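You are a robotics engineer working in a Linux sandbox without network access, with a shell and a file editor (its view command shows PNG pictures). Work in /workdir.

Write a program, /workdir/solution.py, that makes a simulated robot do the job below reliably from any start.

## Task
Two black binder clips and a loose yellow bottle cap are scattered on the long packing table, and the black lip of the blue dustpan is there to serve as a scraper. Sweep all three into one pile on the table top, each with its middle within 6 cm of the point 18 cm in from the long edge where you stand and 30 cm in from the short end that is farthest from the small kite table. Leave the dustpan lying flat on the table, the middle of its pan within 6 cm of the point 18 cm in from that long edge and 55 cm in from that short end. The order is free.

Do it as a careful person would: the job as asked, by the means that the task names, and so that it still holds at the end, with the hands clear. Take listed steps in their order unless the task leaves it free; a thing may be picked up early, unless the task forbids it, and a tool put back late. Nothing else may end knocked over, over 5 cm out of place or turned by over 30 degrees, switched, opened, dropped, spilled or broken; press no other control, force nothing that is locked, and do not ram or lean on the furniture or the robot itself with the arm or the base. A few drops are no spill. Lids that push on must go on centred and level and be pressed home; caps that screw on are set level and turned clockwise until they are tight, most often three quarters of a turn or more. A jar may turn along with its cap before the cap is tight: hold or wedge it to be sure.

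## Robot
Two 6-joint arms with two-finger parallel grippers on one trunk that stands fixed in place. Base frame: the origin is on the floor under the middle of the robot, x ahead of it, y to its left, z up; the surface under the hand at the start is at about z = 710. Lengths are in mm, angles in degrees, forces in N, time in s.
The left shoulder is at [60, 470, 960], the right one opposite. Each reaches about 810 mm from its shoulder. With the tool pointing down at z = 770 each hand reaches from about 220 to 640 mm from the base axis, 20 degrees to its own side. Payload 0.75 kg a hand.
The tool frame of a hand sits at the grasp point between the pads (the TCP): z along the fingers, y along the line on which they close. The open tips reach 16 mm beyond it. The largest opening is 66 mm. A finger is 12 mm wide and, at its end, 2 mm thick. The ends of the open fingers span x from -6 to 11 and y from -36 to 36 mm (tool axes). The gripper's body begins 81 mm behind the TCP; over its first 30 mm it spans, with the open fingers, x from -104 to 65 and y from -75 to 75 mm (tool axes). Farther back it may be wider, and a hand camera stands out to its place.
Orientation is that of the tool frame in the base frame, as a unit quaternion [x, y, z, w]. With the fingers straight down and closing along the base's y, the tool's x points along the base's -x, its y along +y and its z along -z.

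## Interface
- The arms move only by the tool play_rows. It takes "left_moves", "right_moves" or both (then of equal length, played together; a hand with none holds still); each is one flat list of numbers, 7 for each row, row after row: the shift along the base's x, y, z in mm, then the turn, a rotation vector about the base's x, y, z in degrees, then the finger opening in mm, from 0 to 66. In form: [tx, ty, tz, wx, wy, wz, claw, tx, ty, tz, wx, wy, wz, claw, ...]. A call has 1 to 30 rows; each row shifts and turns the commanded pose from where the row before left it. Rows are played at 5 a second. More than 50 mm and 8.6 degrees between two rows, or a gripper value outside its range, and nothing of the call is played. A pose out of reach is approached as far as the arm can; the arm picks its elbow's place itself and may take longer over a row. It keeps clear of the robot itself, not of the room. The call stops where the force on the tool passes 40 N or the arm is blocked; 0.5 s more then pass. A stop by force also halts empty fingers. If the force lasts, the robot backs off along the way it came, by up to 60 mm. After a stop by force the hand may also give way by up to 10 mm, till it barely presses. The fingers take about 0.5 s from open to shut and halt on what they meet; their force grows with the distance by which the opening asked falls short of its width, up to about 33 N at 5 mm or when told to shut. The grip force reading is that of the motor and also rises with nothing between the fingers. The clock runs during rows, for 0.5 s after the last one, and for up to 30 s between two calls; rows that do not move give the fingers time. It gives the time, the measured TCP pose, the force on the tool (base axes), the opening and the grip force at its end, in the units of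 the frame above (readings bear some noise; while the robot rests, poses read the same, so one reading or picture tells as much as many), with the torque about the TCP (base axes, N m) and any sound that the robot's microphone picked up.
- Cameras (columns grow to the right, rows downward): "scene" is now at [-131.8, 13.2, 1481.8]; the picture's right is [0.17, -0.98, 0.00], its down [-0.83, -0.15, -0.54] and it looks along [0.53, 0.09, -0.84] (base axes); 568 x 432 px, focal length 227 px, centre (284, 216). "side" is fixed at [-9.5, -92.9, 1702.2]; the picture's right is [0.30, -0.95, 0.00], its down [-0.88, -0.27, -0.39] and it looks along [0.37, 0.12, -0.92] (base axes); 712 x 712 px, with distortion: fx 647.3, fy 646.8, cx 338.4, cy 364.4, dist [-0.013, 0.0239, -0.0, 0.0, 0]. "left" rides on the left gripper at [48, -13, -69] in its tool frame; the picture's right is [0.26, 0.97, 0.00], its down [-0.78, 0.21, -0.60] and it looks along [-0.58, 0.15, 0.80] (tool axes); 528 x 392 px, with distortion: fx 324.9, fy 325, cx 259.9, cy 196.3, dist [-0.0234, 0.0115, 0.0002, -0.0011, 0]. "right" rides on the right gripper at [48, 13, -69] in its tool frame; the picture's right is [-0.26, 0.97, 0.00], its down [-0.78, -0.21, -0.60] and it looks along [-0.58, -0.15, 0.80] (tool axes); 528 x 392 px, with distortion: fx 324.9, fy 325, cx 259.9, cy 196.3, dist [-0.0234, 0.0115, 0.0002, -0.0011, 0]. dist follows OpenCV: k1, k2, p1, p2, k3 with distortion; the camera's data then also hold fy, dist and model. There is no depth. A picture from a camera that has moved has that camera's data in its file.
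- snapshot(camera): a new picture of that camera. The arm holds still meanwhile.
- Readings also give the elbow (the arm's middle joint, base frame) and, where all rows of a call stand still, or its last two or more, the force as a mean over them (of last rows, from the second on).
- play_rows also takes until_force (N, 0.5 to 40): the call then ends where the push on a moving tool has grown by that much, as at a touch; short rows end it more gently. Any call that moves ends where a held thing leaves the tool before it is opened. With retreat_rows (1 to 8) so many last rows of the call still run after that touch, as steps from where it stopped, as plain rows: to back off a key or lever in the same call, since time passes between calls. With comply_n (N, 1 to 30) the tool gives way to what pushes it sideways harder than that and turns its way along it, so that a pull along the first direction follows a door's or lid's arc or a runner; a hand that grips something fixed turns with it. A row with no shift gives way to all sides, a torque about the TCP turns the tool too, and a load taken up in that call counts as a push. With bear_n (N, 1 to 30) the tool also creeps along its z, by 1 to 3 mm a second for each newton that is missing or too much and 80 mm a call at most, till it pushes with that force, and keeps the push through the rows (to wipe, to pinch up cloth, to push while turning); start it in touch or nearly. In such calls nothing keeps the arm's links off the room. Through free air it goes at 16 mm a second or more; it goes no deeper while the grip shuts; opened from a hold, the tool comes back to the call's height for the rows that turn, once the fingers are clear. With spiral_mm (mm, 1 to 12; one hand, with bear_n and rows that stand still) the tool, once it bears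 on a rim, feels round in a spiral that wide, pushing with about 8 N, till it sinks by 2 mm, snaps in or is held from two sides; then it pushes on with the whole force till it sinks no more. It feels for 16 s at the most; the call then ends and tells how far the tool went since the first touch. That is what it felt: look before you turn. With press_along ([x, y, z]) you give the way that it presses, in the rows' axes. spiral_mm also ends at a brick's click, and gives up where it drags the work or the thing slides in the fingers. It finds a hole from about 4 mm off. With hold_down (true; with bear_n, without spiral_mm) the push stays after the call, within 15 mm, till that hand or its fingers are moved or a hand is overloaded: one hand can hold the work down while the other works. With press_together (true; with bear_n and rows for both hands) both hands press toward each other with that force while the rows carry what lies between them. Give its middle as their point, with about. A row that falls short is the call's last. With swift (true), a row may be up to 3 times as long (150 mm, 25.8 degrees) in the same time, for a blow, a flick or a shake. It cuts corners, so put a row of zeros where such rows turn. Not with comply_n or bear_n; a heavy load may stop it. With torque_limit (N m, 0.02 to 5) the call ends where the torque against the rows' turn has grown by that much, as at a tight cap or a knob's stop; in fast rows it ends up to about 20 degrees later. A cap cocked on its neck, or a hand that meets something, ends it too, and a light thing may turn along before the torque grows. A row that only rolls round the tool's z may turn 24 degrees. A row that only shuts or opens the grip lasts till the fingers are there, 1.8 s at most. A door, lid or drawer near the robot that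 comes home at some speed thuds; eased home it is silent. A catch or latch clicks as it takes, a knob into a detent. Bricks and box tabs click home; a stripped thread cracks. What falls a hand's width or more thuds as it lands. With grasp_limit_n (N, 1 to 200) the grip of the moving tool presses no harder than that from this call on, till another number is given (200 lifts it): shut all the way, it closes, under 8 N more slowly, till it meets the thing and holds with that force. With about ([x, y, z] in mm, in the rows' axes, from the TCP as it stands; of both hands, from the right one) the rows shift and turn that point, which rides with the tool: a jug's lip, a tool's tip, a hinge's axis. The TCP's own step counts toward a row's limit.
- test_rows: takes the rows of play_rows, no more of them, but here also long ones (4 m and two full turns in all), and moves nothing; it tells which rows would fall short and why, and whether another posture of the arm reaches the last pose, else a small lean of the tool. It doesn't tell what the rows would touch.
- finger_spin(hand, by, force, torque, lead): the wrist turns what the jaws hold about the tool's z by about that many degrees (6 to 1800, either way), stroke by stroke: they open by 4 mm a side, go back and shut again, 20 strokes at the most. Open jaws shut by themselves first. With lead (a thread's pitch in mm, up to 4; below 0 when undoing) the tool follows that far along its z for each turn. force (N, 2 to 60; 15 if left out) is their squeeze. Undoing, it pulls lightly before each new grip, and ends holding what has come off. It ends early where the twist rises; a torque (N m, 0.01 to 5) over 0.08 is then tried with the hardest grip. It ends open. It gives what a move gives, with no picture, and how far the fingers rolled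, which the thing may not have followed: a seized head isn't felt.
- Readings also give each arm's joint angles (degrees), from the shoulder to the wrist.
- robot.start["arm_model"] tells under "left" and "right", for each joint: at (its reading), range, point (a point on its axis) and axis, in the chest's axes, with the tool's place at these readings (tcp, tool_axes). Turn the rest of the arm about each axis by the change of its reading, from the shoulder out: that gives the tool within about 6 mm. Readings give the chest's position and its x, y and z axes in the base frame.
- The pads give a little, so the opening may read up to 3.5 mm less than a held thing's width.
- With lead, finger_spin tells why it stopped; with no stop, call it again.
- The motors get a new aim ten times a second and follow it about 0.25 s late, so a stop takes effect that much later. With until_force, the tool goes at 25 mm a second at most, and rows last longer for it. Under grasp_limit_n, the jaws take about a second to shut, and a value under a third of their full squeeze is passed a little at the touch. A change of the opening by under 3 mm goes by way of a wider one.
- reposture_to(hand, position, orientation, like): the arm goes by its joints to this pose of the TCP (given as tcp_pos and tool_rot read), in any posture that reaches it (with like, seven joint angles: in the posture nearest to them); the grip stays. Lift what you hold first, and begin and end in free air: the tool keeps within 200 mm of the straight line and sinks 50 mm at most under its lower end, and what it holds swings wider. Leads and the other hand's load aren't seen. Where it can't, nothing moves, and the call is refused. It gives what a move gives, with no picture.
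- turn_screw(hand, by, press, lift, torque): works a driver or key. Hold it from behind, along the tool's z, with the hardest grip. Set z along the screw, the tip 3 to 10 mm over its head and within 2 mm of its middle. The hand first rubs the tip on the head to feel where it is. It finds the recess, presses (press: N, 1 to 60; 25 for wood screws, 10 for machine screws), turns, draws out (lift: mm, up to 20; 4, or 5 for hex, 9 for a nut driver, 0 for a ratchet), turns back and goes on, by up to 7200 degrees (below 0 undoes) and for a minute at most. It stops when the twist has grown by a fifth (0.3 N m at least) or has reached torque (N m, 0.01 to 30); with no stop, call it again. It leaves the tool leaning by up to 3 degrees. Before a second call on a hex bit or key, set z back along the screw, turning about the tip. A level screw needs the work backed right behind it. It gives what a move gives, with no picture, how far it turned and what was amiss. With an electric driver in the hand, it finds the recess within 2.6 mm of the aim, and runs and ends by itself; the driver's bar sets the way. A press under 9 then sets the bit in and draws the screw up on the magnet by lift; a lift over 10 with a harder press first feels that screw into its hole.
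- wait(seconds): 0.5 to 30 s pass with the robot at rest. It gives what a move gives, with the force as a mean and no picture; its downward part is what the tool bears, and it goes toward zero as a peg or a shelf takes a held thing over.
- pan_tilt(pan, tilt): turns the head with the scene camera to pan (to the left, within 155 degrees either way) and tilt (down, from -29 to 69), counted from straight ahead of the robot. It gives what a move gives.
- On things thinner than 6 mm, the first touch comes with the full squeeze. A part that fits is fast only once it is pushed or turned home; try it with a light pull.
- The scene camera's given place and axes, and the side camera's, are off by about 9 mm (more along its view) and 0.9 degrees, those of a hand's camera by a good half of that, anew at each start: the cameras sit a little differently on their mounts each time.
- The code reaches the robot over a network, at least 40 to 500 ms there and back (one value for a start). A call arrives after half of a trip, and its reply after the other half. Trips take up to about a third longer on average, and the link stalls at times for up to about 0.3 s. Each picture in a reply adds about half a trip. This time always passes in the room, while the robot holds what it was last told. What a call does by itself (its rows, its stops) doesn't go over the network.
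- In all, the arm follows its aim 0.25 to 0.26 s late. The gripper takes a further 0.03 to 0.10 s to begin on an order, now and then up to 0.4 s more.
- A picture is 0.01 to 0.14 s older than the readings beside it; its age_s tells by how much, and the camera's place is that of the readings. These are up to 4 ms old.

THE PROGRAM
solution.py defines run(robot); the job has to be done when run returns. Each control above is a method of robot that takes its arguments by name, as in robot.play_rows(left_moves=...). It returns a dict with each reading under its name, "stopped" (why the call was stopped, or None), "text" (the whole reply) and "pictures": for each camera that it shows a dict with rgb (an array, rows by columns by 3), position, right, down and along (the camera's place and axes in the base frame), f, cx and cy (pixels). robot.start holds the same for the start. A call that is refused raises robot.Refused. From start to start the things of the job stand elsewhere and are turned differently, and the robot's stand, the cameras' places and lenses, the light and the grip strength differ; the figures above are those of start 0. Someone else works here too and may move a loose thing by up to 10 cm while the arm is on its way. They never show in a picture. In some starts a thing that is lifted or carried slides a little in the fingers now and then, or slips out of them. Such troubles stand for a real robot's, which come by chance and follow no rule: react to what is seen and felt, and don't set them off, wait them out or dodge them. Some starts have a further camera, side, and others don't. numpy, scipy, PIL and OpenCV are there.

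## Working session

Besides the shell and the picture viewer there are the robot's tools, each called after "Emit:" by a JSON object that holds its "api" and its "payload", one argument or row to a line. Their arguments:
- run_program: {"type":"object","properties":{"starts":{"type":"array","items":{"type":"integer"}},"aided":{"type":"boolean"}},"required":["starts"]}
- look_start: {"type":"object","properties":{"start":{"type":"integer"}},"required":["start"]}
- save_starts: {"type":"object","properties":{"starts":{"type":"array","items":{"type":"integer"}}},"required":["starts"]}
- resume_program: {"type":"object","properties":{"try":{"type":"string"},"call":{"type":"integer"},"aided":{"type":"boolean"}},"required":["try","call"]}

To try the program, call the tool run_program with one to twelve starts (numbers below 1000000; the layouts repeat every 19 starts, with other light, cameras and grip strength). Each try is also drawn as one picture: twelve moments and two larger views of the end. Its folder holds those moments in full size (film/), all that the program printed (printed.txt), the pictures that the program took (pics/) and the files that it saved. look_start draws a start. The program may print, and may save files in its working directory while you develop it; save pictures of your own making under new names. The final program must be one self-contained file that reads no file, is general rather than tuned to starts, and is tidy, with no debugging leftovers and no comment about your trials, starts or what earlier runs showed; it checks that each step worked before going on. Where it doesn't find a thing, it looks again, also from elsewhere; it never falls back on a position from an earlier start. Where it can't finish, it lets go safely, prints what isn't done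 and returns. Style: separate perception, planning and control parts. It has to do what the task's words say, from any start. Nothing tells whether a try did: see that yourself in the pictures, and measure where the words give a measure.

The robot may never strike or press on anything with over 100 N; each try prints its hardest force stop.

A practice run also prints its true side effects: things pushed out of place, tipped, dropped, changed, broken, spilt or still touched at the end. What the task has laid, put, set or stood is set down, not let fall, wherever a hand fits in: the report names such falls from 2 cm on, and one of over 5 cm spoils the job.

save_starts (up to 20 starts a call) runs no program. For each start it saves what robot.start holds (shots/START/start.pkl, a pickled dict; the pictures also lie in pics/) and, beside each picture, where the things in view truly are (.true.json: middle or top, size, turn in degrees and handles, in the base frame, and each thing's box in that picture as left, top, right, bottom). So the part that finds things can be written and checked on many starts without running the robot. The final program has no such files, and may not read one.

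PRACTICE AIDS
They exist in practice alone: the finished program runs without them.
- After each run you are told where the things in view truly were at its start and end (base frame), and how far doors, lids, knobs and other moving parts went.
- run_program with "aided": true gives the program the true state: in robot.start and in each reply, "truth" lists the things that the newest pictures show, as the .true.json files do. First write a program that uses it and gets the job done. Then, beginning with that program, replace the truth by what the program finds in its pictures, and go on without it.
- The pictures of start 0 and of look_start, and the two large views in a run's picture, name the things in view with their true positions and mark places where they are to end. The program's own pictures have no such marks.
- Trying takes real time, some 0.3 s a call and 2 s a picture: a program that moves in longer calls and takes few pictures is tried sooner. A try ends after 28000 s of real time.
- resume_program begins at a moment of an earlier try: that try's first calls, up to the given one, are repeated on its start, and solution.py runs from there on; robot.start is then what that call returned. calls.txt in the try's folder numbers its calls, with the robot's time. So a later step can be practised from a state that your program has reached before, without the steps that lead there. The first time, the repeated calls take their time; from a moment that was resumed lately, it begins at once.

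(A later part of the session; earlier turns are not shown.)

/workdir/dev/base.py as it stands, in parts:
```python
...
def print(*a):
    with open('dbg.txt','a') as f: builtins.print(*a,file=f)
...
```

```bash
cd /workdir && cat src/20_planning.py
```

```text
# =============================================================================
# Planning
# =============================================================================

# The hinge angle is the pan's pitch plus the tool's lean away from the lip.
HANGING = 40.0          # usual hinge angle at which the handle rests against the hand
WIDEST_HINGE = 54.0     # the same once the handle has crept in the fingers
PRESS = 3.5             # the hinge is closed this much on landing and again along a stroke
BANK = 5.5              # tilted sideways by this much, the lip scrapes with one end only
CLEARANCE = 32.0        # at this height the lip passes over the things
RUN_UP = 18.0           # the lip lands this far clear of a thing
BACK_OFF = 22.0         # the lip leaves the things by this much before it is lifted
ABOVE_GRIP = 80.0       # the open hand's height over the handle
MAX_REACH = 586.0       # from the shoulder to the wrist
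PLATE_GAP = 20.0

# A thing's place is its visible middle; a clip's wires reach out to one side of that.
THING_HEIGHT = 12.0
THING_REACH = {"cap": 17.0, "clip": 40.0}
# How far from its middle and how high up the pan meets it, and the share of the
# lip's sideways motion that it follows.
CONTACT = {"cap": (21.0, 12.0), "clip": (13.0, 6.0)}
FOLLOWING = {"cap": 0.3, "clip": 0.7}
# How far short of the pile's point it is left (as the first there, and beside
# others), and how far off it may end.
STOP_SHORT = {"cap": (18.0, 24.0), "clip": (14.0, 20.0)}
IN_PILE = {"cap": 46.0, "clip": 35.0}
LEEWAY = 3.0            # a second look at a thing that has not moved may differ by this much
PAN_IN_PLACE, PAN_FLAT = 42.0, 2.5

# Plans are rated in points; one is worth about a millimetre of the way to the pile.
EXTRA_STROKE, DEAD_END, GOOD_ENOUGH, WORST_SCORE = 50.0, 60.0, 70.0, -200.0

HAND_POINTS = np.array(list(itertools.product((-104, -45, 10, 65), (-75, 0, 75), (-81, -125))))
PAN_POINTS = np.array(
    [(-x, side * PAN_HALF_WIDTH, top * min(PAN_HEIGHT, 0.3 * x))
     for x in np.linspace(0, PAN_DEPTH, 6) for side in (-1, 1) for top in (0, 1)]
    + [(-x, 0, z) for x in (260, 300, PAN_LENGTH) for z in (35, 62)])
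TRAY_POINTS = np.array(list(itertools.product(
    np.linspace(-PAN_DEPTH, 0, 6), np.linspace(-PAN_HALF_WIDTH, PAN_HALF_WIDTH, 7), [0])))


@dataclass
class World:
    """What is known of the table and the things on it."""
    table: Table
    clutter: np.ndarray
    litter: list

    @property
    def pile(self):
        return self.table.place(*PILE_PLACE)

    @property
    def pan_goal(self):
        return self.table.place(*PAN_PLACE)

    def in_pile(self, thing, leeway=0.0):
        return length(thing.xy - self.pile) <= IN_PILE[thing.kind] + leeway

    def strays(self):
        return [thing for thing in self.litter if not self.in_pile(thing, LEEWAY)]

    def stop_short(self, thing):
        crowded = any(self.in_pile(other, 15.0) for other in self.litter if other is not thing)
        return STOP_SHORT[thing.kind][crowded]

    def after(self, stroke):
        return replace(self, litter=[replace(t, xy=stroke.meeting(t)[0]) for t in self.litter])

    def all_found(self):
        return len(self.litter) == len(LITTER)

    def pan_in_place(self, pan):
        flat = pan.rot[2, 2] > np.cos(np.radians(PAN_FLAT))
        return flat and length(pan.point(PAN_MIDDLE)[:2] - self.pan_goal) < PAN_IN_PLACE

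    def clutter_at(self, xy):
        cells = np.round((xy - MAP_ORIGIN) / MAP_CELL).astype(int)
        cells = np.clip(cells, 0, np.array(self.clutter.shape) - 1)
        return self.clutter[cells[..., 0], cells[..., 1]]


def combinations(*choices):
    """One flat array for each list of choices, together running through them all."""
    return [a.ravel().astype(float) for a in np.meshgrid(*choices, indexing="ij")]


def lack(value, wanted):
    return np.maximum(wanted - value, 0.0)


# -------------------------------------------------------------------- arms ---

def tool_holding(pan, hinge):
    return Pose(pan.point(GRIP), pan.rot @ turn("y", -hinge) @ TOOL_DOWN)


def pan_held_by(tool, hinge):
    rot = tool.rot @ TOOL_DOWN @ turn("y", hinge)
    return Pose(tool.pos - rot @ GRIP, rot)


def over(grasp, distance):
    """A pose from which the open fingers go to a grasp astride the handle.

    They go in lengthwise, but straight down where they lean over the pan's rear wall.
    """
    back, fingers = grasp.rot[..., 0], grasp.rot[..., 2]
    away = fingers * fingers[..., 2:] + back * np.maximum(back[..., 2:], 0.0)
    return Pose(grasp.pos + distance * away / length(away)[..., None], grasp.rot)


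def hover(pitch, hinge):
    """A lip height from which the pan may swing fully open and still clear the things."""
    steepest = np.minimum(pitch + lack(hinge, WIDEST_HINGE) + 2, 80.0)
    return CLEARANCE + ((turn("y", steepest) - turn("y", pitch)) @ GRIP)[..., 2]


def lookout(hand, x, y):
    """A tool pose whose camera looks down and inward along the table's near strip."""
    side = SIDE[hand]
    rot = turn("y", 16.0) @ turn("z", -105.0 * side) @ turn("y", 5.0) @ TOOL_DOWN
    return Pose(np.array([x, side * y, 1045.0]), rot)


PARKED = {hand: lookout(hand, 385.0, 410.0) for hand in HANDS}
LOOKOUTS = {hand: [lookout(hand, 330.0, 230.0), lookout(hand, 470.0, 260.0)] for hand in HANDS}


@dataclass
class Posture:
    """Where an arm's elbow and wrist are, and its joint angles from the shoulder out."""
    elbow: np.ndarray
    wrist: np.ndarray
    swing: np.ndarray
    rise: np.ndarray
    stretch: np.ndarray
    roll: np.ndarray
    bend: np.ndarray
    twist: np.ndarray


def posture(hand, tool):
    wrist = tool.point([0, 0, -WRIST_TO_TCP])
    arm = wrist - SHOULDER[hand]
    span = np.clip(length(arm), 50.0, UPPER_ARM + FOREARM - 0.1)
    rise = np.arctan2(arm[..., 2], length(arm[..., :2])) + np.arccos(
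        (UPPER_ARM ** 2 + span ** 2 - FOREARM ** 2) / (2 * UPPER_ARM * span))
    outward = heading(bearing(arm))
    elbow = SHOULDER[hand] + UPPER_ARM * at_height(outward * np.cos(rise)[..., None], np.sin(rise))
    forearm = (wrist - elbow) / length(wrist - elbow)[..., None]
    sideways = at_height(heading(bearing(arm) + 90), 0.0)
    fingers = tool.rot[..., 2]
    roll = np.arctan2((fingers * sideways).sum(-1), (fingers * np.cross(sideways, forearm)).sum(-1))
    local = (forearm[..., None, :] @ tool.rot)[..., 0, :]
    bend = np.arccos(np.clip(local[..., 2], -1, 1))
    twist = np.arctan2(-local[..., 1], -local[..., 0])
    stretch = np.arccos((forearm * (SHOULDER[hand] - elbow)).sum(-1) / UPPER_ARM)
    return Posture(elbow, wrist, bearing(arm), *np.degrees([rise, stretch, roll, bend, twist]))


def trunk_gap(points):
    """The least distance of points from the plate, its legs and the arms' bases."""
    x, y, z = np.moveaxis(points, -1, 0)
    ahead, off_level = x - PLATE_FRONT, np.maximum(PLATE_BOTTOM - z, z - PLATE_TOP)
    plate = np.where((ahead > 0) & (off_level > 0), np.hypot(ahead, off_level),
                     np.maximum(ahead, off_level))
    posts = np.where((np.abs(y) > 330) | (z < PLATE_BOTTOM), x - 110.0, np.inf)
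    return np.minimum(plate, posts).min(-1)


def hands_gap(tool, other_tool):
    return length(tool.point([0, 0, -100]) - other_tool.point([0, 0, -100])) - 260.0


def slack(hand, tool, pan=None):
    """Roughly how many mm tool poses stay from every limit; below 0 they are not allowed."""
    arm = posture(hand, tool)
    span = arm.wrist - SHOULDER[hand]
    limits = [MAX_REACH - length(span), length(span[..., :2]) - 150,
              3 * (70 - np.abs(arm.roll)), 3 * (166 - np.abs(arm.twist)),
              3 * (arm.bend - 12), 3 * (121 - arm.bend),
              trunk_gap(tool.points(HAND_POINTS)) - PLATE_GAP / 2,
              hands_gap(tool, PARKED[OTHER[hand]])]
    if pan is not None:
        limits.append(trunk_gap(pan.points(PAN_POINTS)) - PLATE_GAP)
    return np.min(limits, axis=0)


def wound_yaw(hand, tool):
    """The tool's yaw, counted within the wrist's range."""
    arm = posture(hand, tool)
    near = arm.swing + arm.twist
    return near + wrap(tool.yaw - near)


def between(hand, start, end, step, turn_step):
    """Tool poses from just after start to end, turning the way that the wrist can."""
    yaws = wound_yaw(hand, start), wound_yaw(hand, end)
    tilt = turn("z", -yaws[0]) @ start.rot
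    change = to_rotvec(turn("z", -yaws[1]) @ end.rot @ tilt.T)
    count = int(max(length(end.pos - start.pos) / step,
                    length(change + (yaws[1] - yaws[0]) * UP) / turn_step)) + 1
    share = np.arange(1, count + 1) / count
    tilts = from_rotvec(np.outer(share, change)) @ tilt
    return Pose(start.pos + np.outer(share, end.pos - start.pos),
                turn("z", np.interp(share, [0, 1], yaws)) @ tilts)


def plan_carry(hand, start, end, hinge):
    """Waypoints that take the hanging pan from one tool pose to another, or None."""
    def slack_at(tools):
        return np.min(slack(hand, tools, pan_held_by(tools, hinge)))

    def slack_along(way):
        return min(slack_at(between(hand, a, b, 30, 10)) for a, b in zip([start] + way, way))

    hubs = [np.array([x, SIDE[hand] * y]) for x in range(330, 481, 50) for y in range(40, 311, 90)]
    hubs.sort(key=lambda hub: length(hub - start.pos[:2]) + length(hub - end.pos[:2]))
    ways = [[end]] + [[Pose(at_height(hub, p.pos[2]), p.rot) for p in (start, end)] + [end]
                      for hub in hubs]
    for wanted in (15.0, 0.0):
        for way in ways:
            if slack_along(way) >= min(wanted, slack_at(start), slack_at(end)) - 3:
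                return way
    return None


def hiding(hand, tool, pan, eye, places):
    """How deep (mm) the arm and the pan reach into the lines of sight to places."""
    arm = posture(hand, tool)
    links = [arm.elbow + share * (end - arm.elbow) for end in (arm.wrist, SHOULDER[hand])
             for share in np.linspace(0, 1, 5)]
    balls = [(np.stack(links, axis=-2), 65.0), (tool.points(HAND_POINTS), 40.0),
             (pan.points(np.vstack([TRAY_POINTS, PAN_POINTS])), 50.0)]
    depth = np.zeros(tool.pos.shape[:-1])
    for xy in places:
        sight = at_height(xy, LITTER_Z) - eye
        sight /= length(sight)
        depth += np.max([lack(length(np.cross(centres - eye, sight)).min(-1), radius)
                         for centres, radius in balls], axis=0)
    return depth


def plan_stand_aside(world, hand, tool, hinge, eye, places):
    """Waypoints to a near pose in which the hanging pan hides none of the places."""
    if hiding(hand, tool, pan_held_by(tool, hinge), eye, places) == 0:
        return []
    x, y, yaw, pitch = combinations(range(280, 561, 40), SIDE[hand] * np.arange(-80, 481, 40),
                                    tool.yaw + np.arange(-120, 121, 30), (30, 45))
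    hanging = tool_holding(pan_pose(np.c_[x, y], yaw, pitch, hover(pitch, hinge)), hinge)
    tools = Pose(np.c_[x, y, hanging.pos[:, 2]], hanging.rot)
    pans = pan_held_by(tools, hinge)
    cost = (length(tools.pos - tool.pos)
            + 2.5 * np.abs(wound_yaw(hand, tools) - wound_yaw(hand, tool))
            + 25 * hiding(hand, tools, pans, eye, places)
            + 8 * lack(world.table.inset(pans.point([-150, 0, 0])[:, :2]), 90))
    cost[slack(hand, tools, pans) < 15] = np.inf
    ways = (plan_carry(hand, tool, tools[i], hinge) for i in np.argsort(cost)[:8])
    return next((way for way in ways if way), [])


# ----------------------------------------------------------------- strokes ---

SKEWS = (0, -11, 11, -21, 21)               # between the lip's front and its course
OFFSETS = (0, -35, 35, -60, 60, -80, 80)    # of the lip's middle from the thing
PITCHES = (31, 39, 47, 55)


@dataclass
class Stroke(Batch):
    """One straight pass of the lip over the table."""
    start: np.ndarray
    course: np.ndarray  # the way that the lip moves
    front: np.ndarray   # the way that its leading side faces
    travel: np.ndarray
    drawn: np.ndarray   # 1 if the hand goes ahead of the lip, 0 if it pushes it
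    pitch: np.ndarray
    bank: np.ndarray    # above 0, the left end of the leading side is up
    score: np.ndarray

    def lip_at(self, travel):
        return self.start + np.asarray(travel)[..., None] * heading(self.course)

    def landing_points(self, sideways):
        return self.start[..., None, :] + heading(self.front + 90)[..., None, :] * sideways[:, None]

    def gap_at(self, sideways):
        """The lip's height over the table at places along it."""
        slope = np.radians(self.bank)[..., None]
        return PAN_HALF_WIDTH * np.abs(slope) + sideways * slope

    @property
    def overhang(self):
        """The pan's underside meets a thing this much sooner than the lip's edge."""
        return THING_HEIGHT / np.tan(np.radians(self.pitch))

    def lead(self, thing):
        """How far ahead of the lip's edge a thing is driven along."""
        radius, height = CONTACT[thing.kind]
        return radius + self.drawn * self.overhang * height / THING_HEIGHT

    def stages(self, hinge):
        """Pairs of tool and pan poses: 3 to land, 3 to sweep, 3 to back off and lift."""
        # Near the plate, the lip comes down from farther out and passes under it.
        nearest = self.landing_points(np.array([-1, 1]) * PAN_HALF_WIDTH)[..., 0].min(-1)
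        above = self.start + np.multiply.outer(lack(nearest, PLATE_FRONT + 50), [1, 0])
        pressed, clear = hinge - 2 * PRESS, self.lip_at(self.travel - BACK_OFF)
        # A drawn lip would swing on into the things if lifted before the hinge is open.
        lifted = np.where(self.drawn > 0, max(hinge, HANGING), pressed)
        yaw, bank = self.front + 180 * self.drawn, self.bank * (1 - 2 * self.drawn)
        stages = []
        for lip, lift, angle, if_stuck in (
                (above, hover(self.pitch, hinge), hinge, hinge),
                (self.start, CLEARANCE, hinge, hinge),
                (self.start, 0.0, hinge, hinge),
                (self.start, 0.0, hinge - PRESS, hinge - PRESS),
                (self.lip_at(self.travel / 2), 0.0, hinge - 1.5 * PRESS, hinge - 1.5 * PRESS),
                (self.lip_at(self.travel), 0.0, pressed, pressed),
                (clear, 0.0, pressed, pressed),
                (clear, 0.0, lifted, pressed),
                (clear, hover(self.pitch, lifted), lifted, pressed)):
            tool = tool_holding(pan_pose(lip, yaw, self.pitch, lift, bank), angle)
            stages.append((tool, pan_held_by(tool, if_stuck)))
        return stages

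    def relation(self, xy, travel=0.0):
        """How far a place lies ahead of the lip, and how far to the left of its middle."""
        away = xy - self.lip_at(travel)
        return (away * heading(self.front)).sum(-1), (away * heading(self.front + 90)).sum(-1)

    def meeting(self, thing):
        """Where a thing ends up, and whether the lip may instead lose it on the way."""
        ahead, _ = self.relation(thing.xy)
        forward, leftward = np.moveaxis(heading(self.course - self.front), -1, 0)
        free_run = (ahead - self.lead(thing)) / forward
        _, met_at = self.relation(thing.xy, free_run)
        shove = lack(free_run, self.travel) * ((ahead > 0) & (np.abs(met_at) < PAN_HALF_WIDTH + 28))
        slip = (1 - FOLLOWING[thing.kind]) * shove * leftward
        way = shove[..., None] * heading(self.course) - slip[..., None] * heading(self.front + 90)
        contact = np.stack([met_at, met_at - slip], axis=-1)
        grazed = (np.abs(contact) > PAN_HALF_WIDTH - 30) | (self.gap_at(contact) > 7.5)
        return thing.xy + way, grazed.any(-1)


def work_left(world, thing, xy):
    """A cost for a thing lying at xy: one more stroke unless it is well inside the pile."""
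    distance = length(xy - world.pile)
    outside = np.clip((distance - IN_PILE[thing.kind] + 10) / 10, 0, 1)
    awkward = lack(xy[..., 0], PLATE_FRONT + 100) + lack(world.table.inset(xy), 90)
    hemmed_in = np.mean([world.clutter_at(xy + radius * heading(angle)) > 0
                         for radius in (30, 60) for angle in range(0, 360, 45)], axis=0)
    return 0.6 * distance + 90 * outside + 2 * awkward + 80 * hemmed_in


def candidate_strokes(target, aims, distance):
    """Strokes that move a thing by a distance in one of some directions."""
    aim, skew, offset, banked, pitch, drawn = combinations(
        aims, SKEWS, OFFSETS, (0, 1), PITCHES, (0, 1))
    front = aim + FOLLOWING[target.kind] * skew
    forward = heading(skew)[:, 0]
    effort = 0.004 * offset ** 2 + 0.06 * (pitch - 44 + 5 * drawn) ** 2 + np.abs(skew) + 15 * banked
    strokes = Stroke(target.xy + heading(front + 90) * offset[:, None], front - skew, front,
                     distance * heading(front - aim)[:, 0] / forward,
                     drawn, pitch, BANK * banked * np.sign(offset), -effort)
    run_up = THING_REACH[target.kind] + RUN_UP + drawn * strokes.overhang
    strokes.start = strokes.lip_at(-run_up / forward)
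    strokes.travel += (run_up - strokes.lead(target)) / forward
    return strokes[~strokes.meeting(target)[1] & ((banked == 0) | (offset != 0))]


def litter_score(world, strokes, thing):
    """What strokes gain or spoil for one thing; -inf where they must not be made."""
    ahead, sideways = strokes.relation(thing.xy)
    under_pan = (ahead > 0) == (strokes.drawn > 0)
    landing = np.hypot(lack(under_pan * strokes.overhang, np.abs(ahead)),
                       lack(PAN_HALF_WIDTH, np.abs(sideways)))
    farthest, grazed = strokes.meeting(thing)
    after = np.where(grazed[:, None], thing.xy, farthest)
    score = (work_left(world, thing, thing.xy) - work_left(world, thing, after)
             - 4 * lack(landing, THING_REACH[thing.kind] + 12)
             - grazed * np.minimum(length(farthest - thing.xy), 40))
    allowed = ((landing > 25)
               & (world.table.inset(farthest) >= min(70, world.table.inset(thing.xy) - 5))
               & (farthest[:, 0] >= min(PLATE_FRONT + 80, thing.xy[0] - 5)))
    return np.where(allowed, score, -np.inf)


def clutter_score(world, strokes):
    """Penalties for how far strokes may shift the middles of other things.

    A lip that runs into a flat thing shoves it along; one that lands on it takes it
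    less far. Pushed across its end, a long thing turns more than it shifts.
    """
    sideways = np.r_[-140, np.linspace(-125, 125, 17), 140]
    chance = (np.where(np.abs(sideways) < 130, 1.0, 0.35)
              * np.interp(strokes.gap_at(sideways), [4, 10], [1.0, 0.1]))
    progress = np.linspace(0, 1, 12)
    way = (strokes.lip_at(strokes.travel) - strokes.start)[:, None] * progress[:, None]
    met = world.clutter_at(strokes.landing_points(sideways)[:, None] + way[:, :, None])
    score = np.zeros(len(met))
    for number in np.flatnonzero(np.bincount(met.ravel())[1:]) + 1:
        touch = ((met == number) * chance[:, None]).max(2)
        share = (touch * (1.05 - progress)).max(1) * np.where(touch[:, 0] == 1, 0.6, 1.0)
        points = MAP_XY[world.clutter == number]
        lengthwise = bearing(points.mean(0) - points[np.argmin(length(points - world.pile))])
        shift = share * strokes.travel * length(heading(strokes.course - lengthwise) * [1.0, 0.4])
        score -= 3 * shift
    return score


def edge_score(world, strokes):
    """Penalties for a pan that lands beyond the table's edge."""
    lip = strokes.landing_points(np.linspace(-PAN_HALF_WIDTH, PAN_HALF_WIDTH, 17))
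    overboard = (world.table.inset(lip) < 8).mean(1)
    weight = strokes.start - 100 * heading(strokes.front + 180 * strokes.drawn)
    score = -25 * overboard - 0.3 * lack(world.table.inset(weight), 30)
    return np.where((overboard < 0.6) | (strokes.drawn > 0), score, -np.inf)


def rated(world, strokes, target, made):
    """The strokes that may be made, with their scores; repeating an earlier one rates lower."""
    for thing in world.litter:
        gain = litter_score(world, strokes, thing)
        strokes.score += gain if thing is target else np.minimum(gain, 0.2 * gain)
    strokes.score += clutter_score(world, strokes) + edge_score(world, strokes)
    for earlier in made:
        strokes.score -= 25 * ((strokes.drawn == earlier.drawn)
                               & (np.abs(wrap(strokes.front - earlier.front)) < 25)
                               & (length(strokes.start - earlier.start) < 80))
    return strokes[strokes.score > WORST_SCORE]


def best_in_reach(strokes, hand, hinge):
    """The best of the rated strokes that a hand can make, or None."""
    best, order = None, np.argsort(-strokes.score)
    for first in range(0, len(order), 300):
        some = strokes[order[first:first + 300]]
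        if best is not None and best.score >= some.score[0]:
            break
        room = np.min([slack(hand, *stage) for stage in some.stages(hinge)], axis=0)
        some.score = np.where(room >= 0, some.score - lack(room, 20), -np.inf)
        if some.score.max() > (-np.inf if best is None else best.score):
            best = some[np.argmax(some.score)]
    return best


@dataclass
class StrokePlanner:
    """Chooses strokes for one hand, leaving to the other what it does better by `loyalty`."""
    hand: str
    hinge: float
    loyalty: float
    made: list

    def best_of(self, world, target, aims, distance):
        """The best (worth, hand, stroke) of each hand that can move a thing so."""
        strokes = rated(world, candidate_strokes(target, aims, distance), target, self.made)
        for hand in HANDS:
            own = hand == self.hand
            if stroke := best_in_reach(strokes, hand, self.hinge if own else HANGING):
                yield stroke.score - (0.0 if own else self.loyalty), hand, stroke

    def direct(self, world, index):
        thing = world.litter[index]
        way = world.pile - thing.xy
        aims = bearing(way) + np.array([0, -1, 1]) * np.degrees(np.arctan2(16, length(way)))
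        return self.best_of(world, thing, aims, length(way) - world.stop_short(thing))

    def detours(self, world, index):
        """First strokes to places from which a second one does better."""
        thing = world.litter[index]
        way = world.pile - thing.xy
        for veer, distance in itertools.product(range(-80, 81, 20), (45, 90, 150)):
            if length(way - distance * heading(bearing(way) + veer)) > length(way) + 30:
                continue
            for worth, hand, stroke in self.best_of(world, thing, [bearing(way) + veer], distance):
                rest = [option[0] for option in self.direct(world.after(stroke), index)]
                yield worth - EXTRA_STROKE + max(rest + [-DEAD_END]), hand, stroke

    def next_stroke(self, world):
        best_worth, best = WORST_SCORE, None
        for index, thing in enumerate(world.litter):
            if world.in_pile(thing):
                continue
            options = list(self.direct(world, index))
            good = work_left(world, thing, thing.xy) - GOOD_ENOUGH
            if all(worth < good for worth, *_ in options):
                options += self.detours(world, index)
            for worth, hand, stroke in sorted(options, key=lambda option: option[0])[-1:]:
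                if hand == self.hand and worth > best_worth:
                    best_worth, best = worth, stroke
        return best


# ------------------------------------------------- picking up, laying down ---

@dataclass
class Rest(Batch):
    """Where the pan lies, and how a hand gets it up from there or down to there."""
    lip: np.ndarray
    yaw: np.ndarray
    lean: np.ndarray
    slide: np.ndarray   # away from the plate, before the pan's rear comes up

    def stages(self, hinge):
        """Pairs of tool and pan poses, from lying flat to hanging."""
        out = self.lip + np.multiply.outer(self.slide, [1.0, 0.0])
        steep = np.clip(hinge - self.lean, 10.0, 40.0)
        stages = []
        for lip, pitch, lift, angle in (
                (self.lip, 0.0, 0.0, self.lean),
                (self.lip, 4.0, 0.0, self.lean + 4),
                (out, 6.0, 0.0, self.lean + 6),
                (out, (6 + steep) / 2, 0.0, (self.lean + 6 + hinge) / 2),
                (out, steep, 0.0, hinge),
                (out, steep, hover(steep, hinge), hinge)):
            pan = pan_pose(lip, self.yaw, pitch, lift)
            stages.append((tool_holding(pan, angle), pan))
        return stages

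    def slack(self, hand, hinge):
        stages = self.stages(hinge)
        return np.min([slack(hand, over(stages[0][0], ABOVE_GRIP)), 10 * (hinge + 3 - self.lean)]
                      + [slack(hand, *stage) for stage in stages], axis=0)

    def effort(self):
        return 0.03 * (self.lean - 8) ** 2 + 0.15 * self.slide

    def litter_gap(self, litter):
        """The least distance between the tray and the things, all along the slide."""
        gap = np.full(np.shape(self.yaw), np.inf)
        for thing, share in itertools.product(litter, (0, 0.5, 1)):
            away = thing.xy - self.lip - np.multiply.outer(self.slide, [share, 0])
            along = np.abs((away * heading(self.yaw)).sum(-1) + PAN_DEPTH / 2)
            beside = np.abs((away * heading(self.yaw + 90)).sum(-1))
            distance = np.hypot(lack(PAN_DEPTH / 2, along), lack(PAN_HALF_WIDTH, beside))
            gap = np.minimum(gap, distance - THING_REACH[thing.kind])
        return gap


LEANS = (-16, -8, 0, 8, 16, 24)
SLIDES = (0, 35, 70, 120)


def plan_rests(world, hand, hinge, lips, yaws):
    """For each flat pose of the pan, a hand's best Rest and its cost (inf if there is none)."""
    index, lean, slide = combinations(range(len(yaws)), LEANS, SLIDES)
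    rests = Rest(lips[index.astype(int)], yaws[index.astype(int)], lean, slide)
    room = rests.slack(hand, hinge)
    cost = rests.effort() + 1.5 * lack(room, 25) + 2 * lack(rests.litter_gap(world.litter), 15)
    cost = np.where(room >= 0, cost, np.inf).reshape(len(yaws), -1)
    return rests[np.arange(len(yaws)) * cost.shape[1] + cost.argmin(1)], cost.min(1)


def plan_pick_up(world, hand, pan):
    rests, cost = plan_rests(world, hand, HANGING, pan.pos[None, :2], np.array([pan.yaw]))
    return rests[0] if np.isfinite(cost[0]) else None


def plan_pull_out(world, hand, pan):
    """For a pan that cannot be lifted where it lies: a grasp and where to slide it; or None."""
    dx, dy, spin = combinations(range(0, 161, 40), (-60, 0, 60), (-25, 0, 25))
    yaws = pan.yaw + spin
    lips = pan.point(GRIP)[:2] + np.c_[dx, dy] - GRIP[0] * heading(yaws)
    _, place_cost = plan_rests(world, hand, HANGING, lips, yaws)
    place_cost += np.hypot(dx, dy) + 3 * np.abs(spin)
    lean, roll, flip = combinations(range(-20, 21, 10), range(-40, 41, 10), (0, 180))
    holds = turn("x", roll) @ turn("y", -lean) @ turn("z", flip) @ TOOL_DOWN
    grasps, ends = (Pose(np.tile(pose.point(GRIP), (len(holds), 1)), pose.rot @ holds)
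                    for pose in (pan, pan_pose(lips, yaws)[np.argmin(place_cost)]))
    room = np.min([slack(hand, tool) for tool in (over(grasps, ABOVE_GRIP), grasps, ends)], axis=0)
    cost = np.where(room >= 0, np.hypot(lean, roll) + flip + 2 * lack(room, 15), np.inf)
    best = np.argmin(cost)
    return (grasps[best], ends[best]) if np.isfinite(cost[best] + place_cost.min()) else None


def plan_lay_down(world, hand, hinge, taker=None):
    """Where to lay the pan: at its goal, or near it for a hand to take again; or None."""
    offsets = [range(-64, 161, 32), range(-160, 449, 32)] if taker else [range(-24, 25, 12)] * 2
    dx, dy, yaws = combinations(*offsets, range(-180, 180, 15))
    lips = world.pan_goal + np.c_[dx, dy] - PAN_MIDDLE[0] * heading(yaws)
    pans = pan_pose(lips, yaws)
    trays = pans.points(TRAY_POINTS)[..., :2]
    inset = world.table.inset(trays).min(1)
    gap = Rest(lips, yaws, 0 * yaws, 0 * yaws).litter_gap(world.litter)
    cost = (np.hypot(dx, dy) * (1.2 if taker is None else 0.1) + lack(inset, 25)
            + 600 * (world.clutter_at(trays) > 0).mean(1))
    for thing in world.litter:
        cost += 0.4 * lack(length(pans.point([-300, 0, 0])[:, :2] - thing.xy), 90)
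    free = np.flatnonzero((inset > 0) & (gap > 8))
    if not len(free):
        return None
    rests, own_cost = plan_rests(world, hand, hinge, lips[free], yaws[free])
    cost = cost[free] + own_cost
    if taker is not None:
        cost += plan_rests(world, taker, HANGING, lips[free], yaws[free])[1]
    return rests[np.argmin(cost)] if np.isfinite(cost.min()) else None
```

```bash
cd /workdir && cat src/30_control.py
```

```text
# =============================================================================
# Control
# =============================================================================

ROW_LIMIT = (49.0, 8.4)     # mm and degrees for each row
FREE_PACE = (42.0, 7.5)
CARRY_PACE = (28.0, 6.0)
FINE_PACE = (13.0, 3.5)
ROWS_PER_CALL = 30
HEAD_ANGLES, HEAD_TILT = (0, 12, -12), 66

# Degrees by which the shoulder and the elbow stay behind their commands; the
# last two grow with the hand's distance from the shoulder, in mm.
FRICTION_LAG = np.array([0.65, 0.5])
FRICTION_LAG_PER_MM = np.array([0.0012, 0.0])
SAG_PER_MM = np.array([0.0031, 0.0])


class Setback(Exception):
    """A step did not work, and the job has to take it up anew."""


class GiveUp(Exception):
    """The job cannot go on."""


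class Rig:
    """The robot, with its latest readings and its calibrated scene camera."""

    def __init__(self, robot):
        self.robot = robot
        self.readings = robot.start
        self.head_angle = self.head_camera = None
        self.arms = {hand: Arm(self, hand) for hand in HANDS}

    def play(self, hand, rows):
        for first in range(0, len(rows), ROWS_PER_CALL):
            moves = np.ravel(rows[first:first + ROWS_PER_CALL]).tolist()
            try:
                self.readings = self.robot.play_rows(**{f"{hand}_moves": moves})
            except self.robot.Refused as refusal:
                raise Setback(f"a move of the {hand} arm was refused: {refusal}") from refusal
            if self.readings["stopped"]:
                raise Setback(f"the {hand} arm stopped: {self.readings['stopped']}")

    def view(self, camera):
        tools = [arm.tool for arm in self.arms.values() if arm.hand != camera]
        return View(self.robot.snapshot(camera=camera)["pictures"][camera], tools)

    def scene(self):
        view = self.view("scene")
        if self.head_camera is None:
            self.head_camera = calibrate_head(view)
        return view.seen_from(self.head_camera)

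    def scenes(self):
        """Views from the head: as it stands, and then turned elsewhere."""
        for angle in sorted(HEAD_ANGLES, key=lambda angle: angle != self.head_angle):
            if angle != self.head_angle:
                self.readings = self.robot.pan_tilt(pan=angle, tilt=HEAD_TILT)
                self.head_angle, self.head_camera = angle, None
            yield self.scene()


class Arm:
    """Moves one hand to true poses.

    The commands lead the soft joints by their usual lag, and each move starts
    from the measured pose, which takes up the rest. The readings' own error,
    once a camera has shown it, is kept in axes that turn with the arm.
    """

    def __init__(self, rig, hand):
        self.rig, self.hand = rig, hand
        self.opening = OPEN
        self.shift_error, self.turn_error = np.zeros(3), np.zeros(3)
        self.drive = np.zeros(2)    # the way that shoulder and elbow last ran, from -1 to 1
        self.finger_mask = View(rig.readings["pictures"][hand]).black
        self.parked = False

    def reading(self):
        readings = self.rig.readings
        return Pose(np.array(readings[f"{self.hand}_tcp_pos"], float),
                    Rotation.from_quat(readings[f"{self.hand}_tool_rot"]).as_matrix())

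    def axes_at(self, tool):
        return turn("z", bearing(tool.pos - SHOULDER[self.hand]))

    def with_error(self, tool, sign):
        axes = sign * self.axes_at(tool)
        return tool.nudged(axes @ self.shift_error, axes @ self.turn_error, tool.pos)

    @property
    def tool(self):
        return self.with_error(self.reading(), 1)

    def is_truly_at(self, tool):
        reading, axes = self.reading(), self.axes_at(tool)
        self.shift_error = (tool.pos - reading.pos) @ axes
        self.turn_error = to_rotvec(tool.rot @ reading.rot.T) @ axes

    def holds_handle(self):
        return self.opening == 0 and 14 < self.rig.readings[f"{self.hand}_opening"] < 32

    def command_for(self, tool):
        arm = posture(self.hand, tool)
        reach = length((tool.pos - SHOULDER[self.hand])[:2])
        lag = SAG_PER_MM * reach + self.drive * (FRICTION_LAG + FRICTION_LAG_PER_MM * reach)
        at_shoulder, at_elbow = np.outer(lag, at_height(heading(arm.swing - 90), 0.0))
        return tool.nudged(0, at_elbow, arm.elbow).nudged(0, at_shoulder, SHOULDER[self.hand])

    def rows_for(self, last, tool):
        before = self.command_for(last)
        old, new = posture(self.hand, last), posture(self.hand, tool)
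        run = np.array([new.rise - old.rise, new.stretch - old.stretch])
        self.drive = np.clip(self.drive + run / 0.2, -1, 1)
        after = self.command_for(tool)
        step = np.array([after.pos - before.pos, to_rotvec(after.rot @ before.rot.T)])
        count = int(np.max(length(step) / ROW_LIMIT)) + 1
        return [np.append(step / count, self.opening)] * count

    def move(self, waypoints, pace):
        rows, last = [], self.reading()
        for waypoint in waypoints:
            for tool in between(self.hand, last, self.with_error(waypoint, -1), *pace):
                rows += self.rows_for(last, tool)
                last = tool
        self.parked = False
        try:
            self.rig.play(self.hand, rows)
        except Setback:
            self.drive = np.array([-1.0, 0.0])      # a stop leaves the command with no lead
            raise
        if self.opening == 0 and not self.holds_handle():
            raise Setback("the dustpan left the fingers")

    def settle(self, tool, within=4.0, tries=2):
        for _ in range(tries):
            now = self.tool
            off = length(tool.pos - now.pos), 3 * length(to_rotvec(tool.rot @ now.rot.T))
            if max(off) > within:
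                self.move([tool], FINE_PACE)

    def grip(self, opening):
        self.opening = opening
        self.rig.play(self.hand, [[0.0] * 6 + [opening]] * 3)

    def park(self):
        if not self.parked:
            self.move([raised(self.tool, lack(self.tool.pos[2], TABLE_Z + 140)), PARKED[self.hand]],
                      FREE_PACE)
            self.parked = True

    def view(self):
        """A picture from the open hand. What is black in all of them is its fingers."""
        view = self.rig.view(self.hand)
        self.finger_mask = self.finger_mask & view.black
        return view
```

```bash
cd /workdir && cat src/40_job.py
```

```text
# =============================================================================
# The job
# =============================================================================

MAX_STEPS = 50
MAX_STROKES_IN_HOLD = 5


def merged(known, seen):
    """Sightings from one more view added to those from the views before."""
    known = list(known)
    earlier = list(known)
    for thing in seen:
        twins = [t for t in earlier if t.kind == thing.kind and length(t.xy - thing.xy) < 30]
        if twins:
            earlier = [t for t in earlier if t is not twins[0]]
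        elif sum(t.kind == thing.kind for t in known) < LITTER.count(thing.kind):
            known.append(thing)
    return known


class Job:
    def __init__(self, robot):
        self.rig = Rig(robot)
        self.world = None
        self.clear_view = None      # the last look at the table with both hands away
        self.pan = None             # where the pan lay in it
        self.pan_was_set_down = True
        self.holder = None          # the arm that has the pan
        self.hinge = HANGING
        self.next_hand = "right"
        self.handed_over = False
        self.just_surprised = False
        self.missed_with_pan_up = False
        self.strokes = []
        self.strokes_in_hold = 0
        self.expected = []          # where the things should be after the last stroke

    # ------------------------------------------------------------ looking ---

    def hand_views(self):
        """Views from the free hands: from where they are parked, then from elsewhere."""
        free = [arm for arm in self.rig.arms.values() if arm is not self.holder]
        for arm in free:
            arm.park()
            yield arm.view()
        for number, arm in itertools.product(range(2), free):
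            pose = LOOKOUTS[arm.hand][number]
            if self.holder is None or hands_gap(pose, self.holder.tool) > 20:
                arm.move([pose], FREE_PACE)
                view = arm.view()
                arm.park()
                yield view

    def survey(self):
        """Find the table's corner. The plate hides its long edge from the head."""
        for scene in self.rig.scenes():
            if table := find_short_end(scene):
                break
        else:
            raise GiveUp("the table's end was not found")
        litter = find_litter(scene, table)
        for view in self.hand_views():
            found = register(view, table, litter, edge_known=False)
            if found:
                self.world = World(found[1], np.zeros(MAP_XY.shape[:2], int), litter)
                return
        raise GiveUp("the table's long edge was not found")

    def search(self, scene, known=()):
        """Look for the litter, from as many places as it takes."""
        table = self.world.table
        litter = merged(find_litter(scene, table), known)
        views = self.hand_views()
        while len(litter) < len(LITTER) and (view := next(views, None)):
            found = register(view, table, litter, edge_known=True)
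            if found:
                litter = merged(litter, find_litter(found[0], table))
        return litter

    def look_with_free_hands(self):
        self.park_both()
        if self.world is None:
            self.survey()
        for scene in self.rig.scenes():
            self.clear_view, self.pan = scene, find_pan(scene)
            if self.pan is not None:
                break
        world = self.world
        world.litter = self.search(self.clear_view)
        self.expected = [thing.xy for thing in world.litter]
        if self.pan is not None:
            world.clutter = find_clutter(self.clear_view, world.table, world.litter, self.pan)

    def look_past_pan(self):
        """Find the litter while the pan is held, moving it out of the way as needed."""
        arm, places, litter = self.holder, self.expected, []
        scene = self.rig.scene()
        self.check_hold(scene)
        eye = scene.camera.pos
        for _ in range(2):
            if way := plan_stand_aside(self.world, arm.hand, arm.tool, self.hinge, eye, places):
                arm.move(way, CARRY_PACE)
                scene = self.rig.scene()
                self.check_hold(scene)
            litter = self.search(scene, litter)
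            if len(litter) == len(LITTER):
                break
            places = [thing.xy for thing in self.world.litter] + [self.held_pan().pos[:2]]
        self.world.litter = litter
        self.missed_with_pan_up = not self.world.all_found()
        self.expected = [thing.xy for thing in litter]

    def held_pan(self):
        return pan_held_by(self.holder.tool, self.hinge)

    def check_hold(self, scene):
        """See how the pan hangs now, since it may have slid in the fingers."""
        error = held_pan_error(scene, self.held_pan())
        if error is not None:
            shift, rotvec, swing = error
            tool = self.holder.tool
            self.holder.is_truly_at(tool.nudged(shift, rotvec, tool.pos))
            self.hinge += swing

    def hold_is_sound(self):
        return -8 < self.hinge < WIDEST_HINGE + 3

    def confirm_before_landing(self):
        """With the pan in the air, check the hold and that no thing has left its place."""
        scene = self.rig.scene()
        self.check_hold(scene)
        moved = any(all(length(seen.xy - thing.xy) > 26 for thing in self.world.litter)
                    for seen in find_litter(scene, self.world.table))
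        self.just_surprised = moved and not self.just_surprised
        if self.just_surprised:
            raise Setback("a thing is not where it was seen")

    def confirm_pan_stayed(self):
        before, now = (pan_mismatch(view, self.pan) for view in (self.clear_view, self.rig.scene()))
        if now > before + 0.01:
            raise Setback("the dustpan is not where it was seen")

    # ------------------------------------------------------------- acting ---

    def line_up(self, arm, grasp):
        """Bring the hand over the handle, and see from the pan where it truly is."""
        arm.move([raised(over(grasp, ABOVE_GRIP), 50), over(grasp, ABOVE_GRIP)], FREE_PACE)
        for distance in (ABOVE_GRIP, ABOVE_GRIP + 40):
            arm.settle(over(grasp, distance), within=12.0)
            self.confirm_pan_stayed()
            view = calibrate_hand(arm.view(), arm.reading(), arm.finger_mask)
            if tool := tool_over_pan(view, arm.reading(), self.pan):
                arm.is_truly_at(tool)
                return
        raise Setback("the dustpan is not under the hand")

    def take_hold(self, arm, grasp):
        self.line_up(arm, grasp)
        arm.move([over(grasp, 45), over(grasp, 25)], FINE_PACE)
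        arm.move([grasp], FINE_PACE)
        arm.settle(grasp, within=3.0)
        self.confirm_pan_stayed()
        self.holder = arm
        arm.grip(0.0)
        if not arm.holds_handle():
            raise Setback("the fingers missed the handle")

    def pull_out(self, arm, grasp, end):
        self.take_hold(arm, grasp)
        try:
            arm.move([end], FINE_PACE)
        finally:
            self.let_go()

    def pick_up(self, arm, rest):
        self.hinge, self.strokes_in_hold = HANGING, 0
        self.take_hold(arm, tool_holding(self.pan, rest.lean))
        stages = [tool for tool, _ in rest.stages(HANGING)]
        arm.move(stages[1:3], FINE_PACE)
        self.pan_was_set_down = False
        arm.move(stages[3:], FINE_PACE)

    def carry(self, tool):
        arm = self.holder
        way = plan_carry(arm.hand, arm.tool, tool, self.hinge)
        if way is None:
            raise Setback("there is no clear way for the dustpan")
        arm.move(way, CARRY_PACE)

    def sweep(self, stroke):
        self.strokes_in_hold += 1
        self.carry(stroke.stages(self.hinge)[0][0])
        self.confirm_before_landing()
        if not self.hold_is_sound():
            raise Setback("the dustpan has slid in the fingers")
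        self.strokes.append(stroke)
        self.expected = [thing.xy for thing in self.world.after(stroke).litter]
        stages = [tool for tool, _ in stroke.stages(self.hinge)]
        self.hinge -= 2 * PRESS
        for part in (stages[1:2], stages[2:4], stages[4:5], stages[5:6], stages[6:7], stages[7:]):
            self.holder.move(part, FINE_PACE)

    def lay_down(self, rest):
        self.carry(rest.stages(self.hinge)[-1][0])
        self.confirm_before_landing()
        self.next_hand, self.handed_over = OTHER[self.holder.hand], True
        self.lower(rest)
        self.let_go()

    def lower(self, rest):
        stages = [tool for tool, _ in rest.stages(self.hinge)][::-1]
        for part in (stages[1:3], stages[3:5], [raised(stages[5], -3)]):
            self.holder.move(part, FINE_PACE)
        self.pan_was_set_down = True

    def let_go(self):
        arm = self.holder
        arm.grip(OPEN)
        self.holder = None
        arm.is_truly_at(arm.reading())
        rise = lack(arm.tool.pos[2], TABLE_Z + GRIP[2] + ABOVE_GRIP)
        arm.move([over(arm.tool, rise)], CARRY_PACE)

    def lift_clear(self):
        """Get the lip off the table again after a move that was cut short."""
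        pan, tool = self.held_pan(), self.holder.tool
        if pan.pos[2] < TABLE_Z + CLEARANCE / 2:
            outward = lack(pan.points(PAN_POINTS)[:, 0].min(), PLATE_FRONT + PLATE_GAP)
            shift = [outward, 0.0, TABLE_Z + 2 * CLEARANCE - pan.pos[2]]
            self.holder.move([Pose(tool.pos + shift, tool.rot)], FINE_PACE)

    def park_both(self):
        for arm in self.rig.arms.values():
            arm.park()

    # ----------------------------------------------------------- deciding ---

    def best_stroke(self, hand, hinge=HANGING):
        """A hand's next stroke. Once the pan has changed hands, it does so less readily."""
        loyalty = 60 if self.handed_over else 30
        return StrokePlanner(hand, hinge, loyalty, self.strokes).next_stroke(self.world)

    def sweeper(self, first):
        """The hand that has a stroke to make with a fresh grip, or None."""
        return next((hand for hand in (first, OTHER[first]) if self.best_stroke(hand)), None)

    def best_rest(self, taker):
        """Where to lay the pan for a taker (None: for good), or else for any hand."""
        hand = self.holder.hand
        rests = (plan_lay_down(self.world, hand, self.hinge, who)
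                 for who in (taker, OTHER[hand], hand))
        return next(filter(None, rests), None)

    def step_with_pan(self):
        """Make one stroke, or lay the pan down: at its goal, or to be taken again."""
        self.lift_clear()
        self.look_past_pan()
        world, hand, hinge = self.world, self.holder.hand, self.hinge
        grip_is_good = self.strokes_in_hold < MAX_STROKES_IN_HOLD and self.hold_is_sound()
        if grip_is_good and (stroke := self.best_stroke(hand, hinge)):
            self.sweep(stroke)
        elif rest := self.best_rest(self.sweeper(OTHER[hand])):
            self.lay_down(rest)
        elif stroke := StrokePlanner(hand, hinge, np.inf, self.strokes).next_stroke(world):
            self.sweep(stroke)
        else:
            raise GiveUp("no stroke is left and there is no room for the dustpan")

    def step_without_pan(self):
        """Look at everything and pick the pan up. Returns False if it is no longer needed."""
        self.look_with_free_hands()
        if self.pan is None:
            raise GiveUp("the dustpan is not seen lying on the table")
        sweeper = self.sweeper(self.next_hand) if self.world.strays() else None
        laid = self.pan_was_set_down and self.world.pan_in_place(self.pan)
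        may_cover_a_thing = not self.world.all_found() and not self.missed_with_pan_up
        if sweeper is None and laid and not may_cover_a_thing:
            return False
        first = sweeper or self.next_hand
        for hand in (first, OTHER[first]):
            if rest := plan_pick_up(self.world, hand, self.pan):
                self.pick_up(self.rig.arms[hand], rest)
                return True
        for hand in (first, OTHER[first]):
            if pull := plan_pull_out(self.world, hand, self.pan):
                self.pull_out(self.rig.arms[hand], *pull)
                return True
        raise GiveUp("the dustpan's handle is out of reach")

    def work(self):
        for _ in range(MAX_STEPS):
            try:
                if self.holder is not None and not self.holder.holds_handle():
                    self.let_go()
                if self.holder is not None:
                    self.step_with_pan()
                elif not self.step_without_pan():
                    return
            except Setback as setback:
                print(f"Trying again: {setback}")
        raise GiveUp("too many attempts were needed")

    def leave_safely(self):
        """Put the pan down if it is still held, and take the hands away."""
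        if self.holder is not None and self.holder.holds_handle():
            self.lift_clear()
            arm, pan, rest = self.holder, self.held_pan(), self.best_rest(None)
            above = rest and rest.stages(self.hinge)[-1][0]
            way = above and plan_carry(arm.hand, arm.tool, above, self.hinge)
            arm.move(way or [], CARRY_PACE)
            self.lower(rest if way else Rest(pan.pos[:2], pan.yaw, 8.0, 0.0))
        if self.holder is not None:
            self.let_go()
        self.park_both()
        if self.world is not None:
            self.look_with_free_hands()

    def not_done(self):
        """What the last look showed to be left, in words."""
        if self.world is None:
            return ["nothing has been swept, and the dustpan has not been moved"]
        left = [f"a {thing.kind} is not in the pile" for thing in self.world.strays()]
        if not self.world.all_found():
            left.append("not all three things were found")
        if self.holder is not None or self.pan is None or not self.world.pan_in_place(self.pan):
            left.append("the dustpan does not lie at its place")
        return left


def run(robot):
    job = Job(robot)
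    try:
        job.work()
    except GiveUp as reason:
        print(f"Stopping, as {reason}.")
        for _ in range(3):
            try:
                job.leave_safely()
                break
            except Setback as setback:
                print(f"While stopping, {setback}.")
    if left := job.not_done():
        print(f"Not done: {'; '.join(left)}.")
    else:
        print("The clips and the cap are in the pile, and the dustpan lies at its place.")
```

```bash
cd /workdir && cp -r src dev/src_v5 && sed -i 's/^MAX_STEPS = 50/MAX_STEPS = 80/' src/40_job.py && dev/build.sh && wc -l solution.py && awk 'length>100' solution.py | wc -l && python -c "import solution; print('ok')" && tail -5 solution.py && cat dev/judge.py
```

```text
1747 solution.py
0
ok
                print(f"While stopping, {setback}.")
    if left := job.not_done():
        print(f"Not done: {'; '.join(left)}.")
    else:
        print("The clips and the cap are in the pile, and the dustpan lies at its place.")
# lines: start tx ty  c1x c1y c2x c2y lx ly px py yaw
import sys,numpy as np
for l in sys.stdin:
    v=list(map(float,l.split()))
    if not v: continue
    pile=np.array([v[1]+50,v[2]+450]); goal=pile-[0,250]; T=np.reshape(v[3:9],(3,2)); a=np.radians(v[11]); u=np.array([np.cos(a),np.sin(a)])
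    print(int(v[0]),np.round(np.linalg.norm(T-pile,axis=1)),'pan',[round(float(np.linalg.norm(np.array(v[9:11])+k*u-goal))) for k in (42,53,64)],'box centre',round(float(np.linalg.norm(np.array(v[9:11])-goal))))
```

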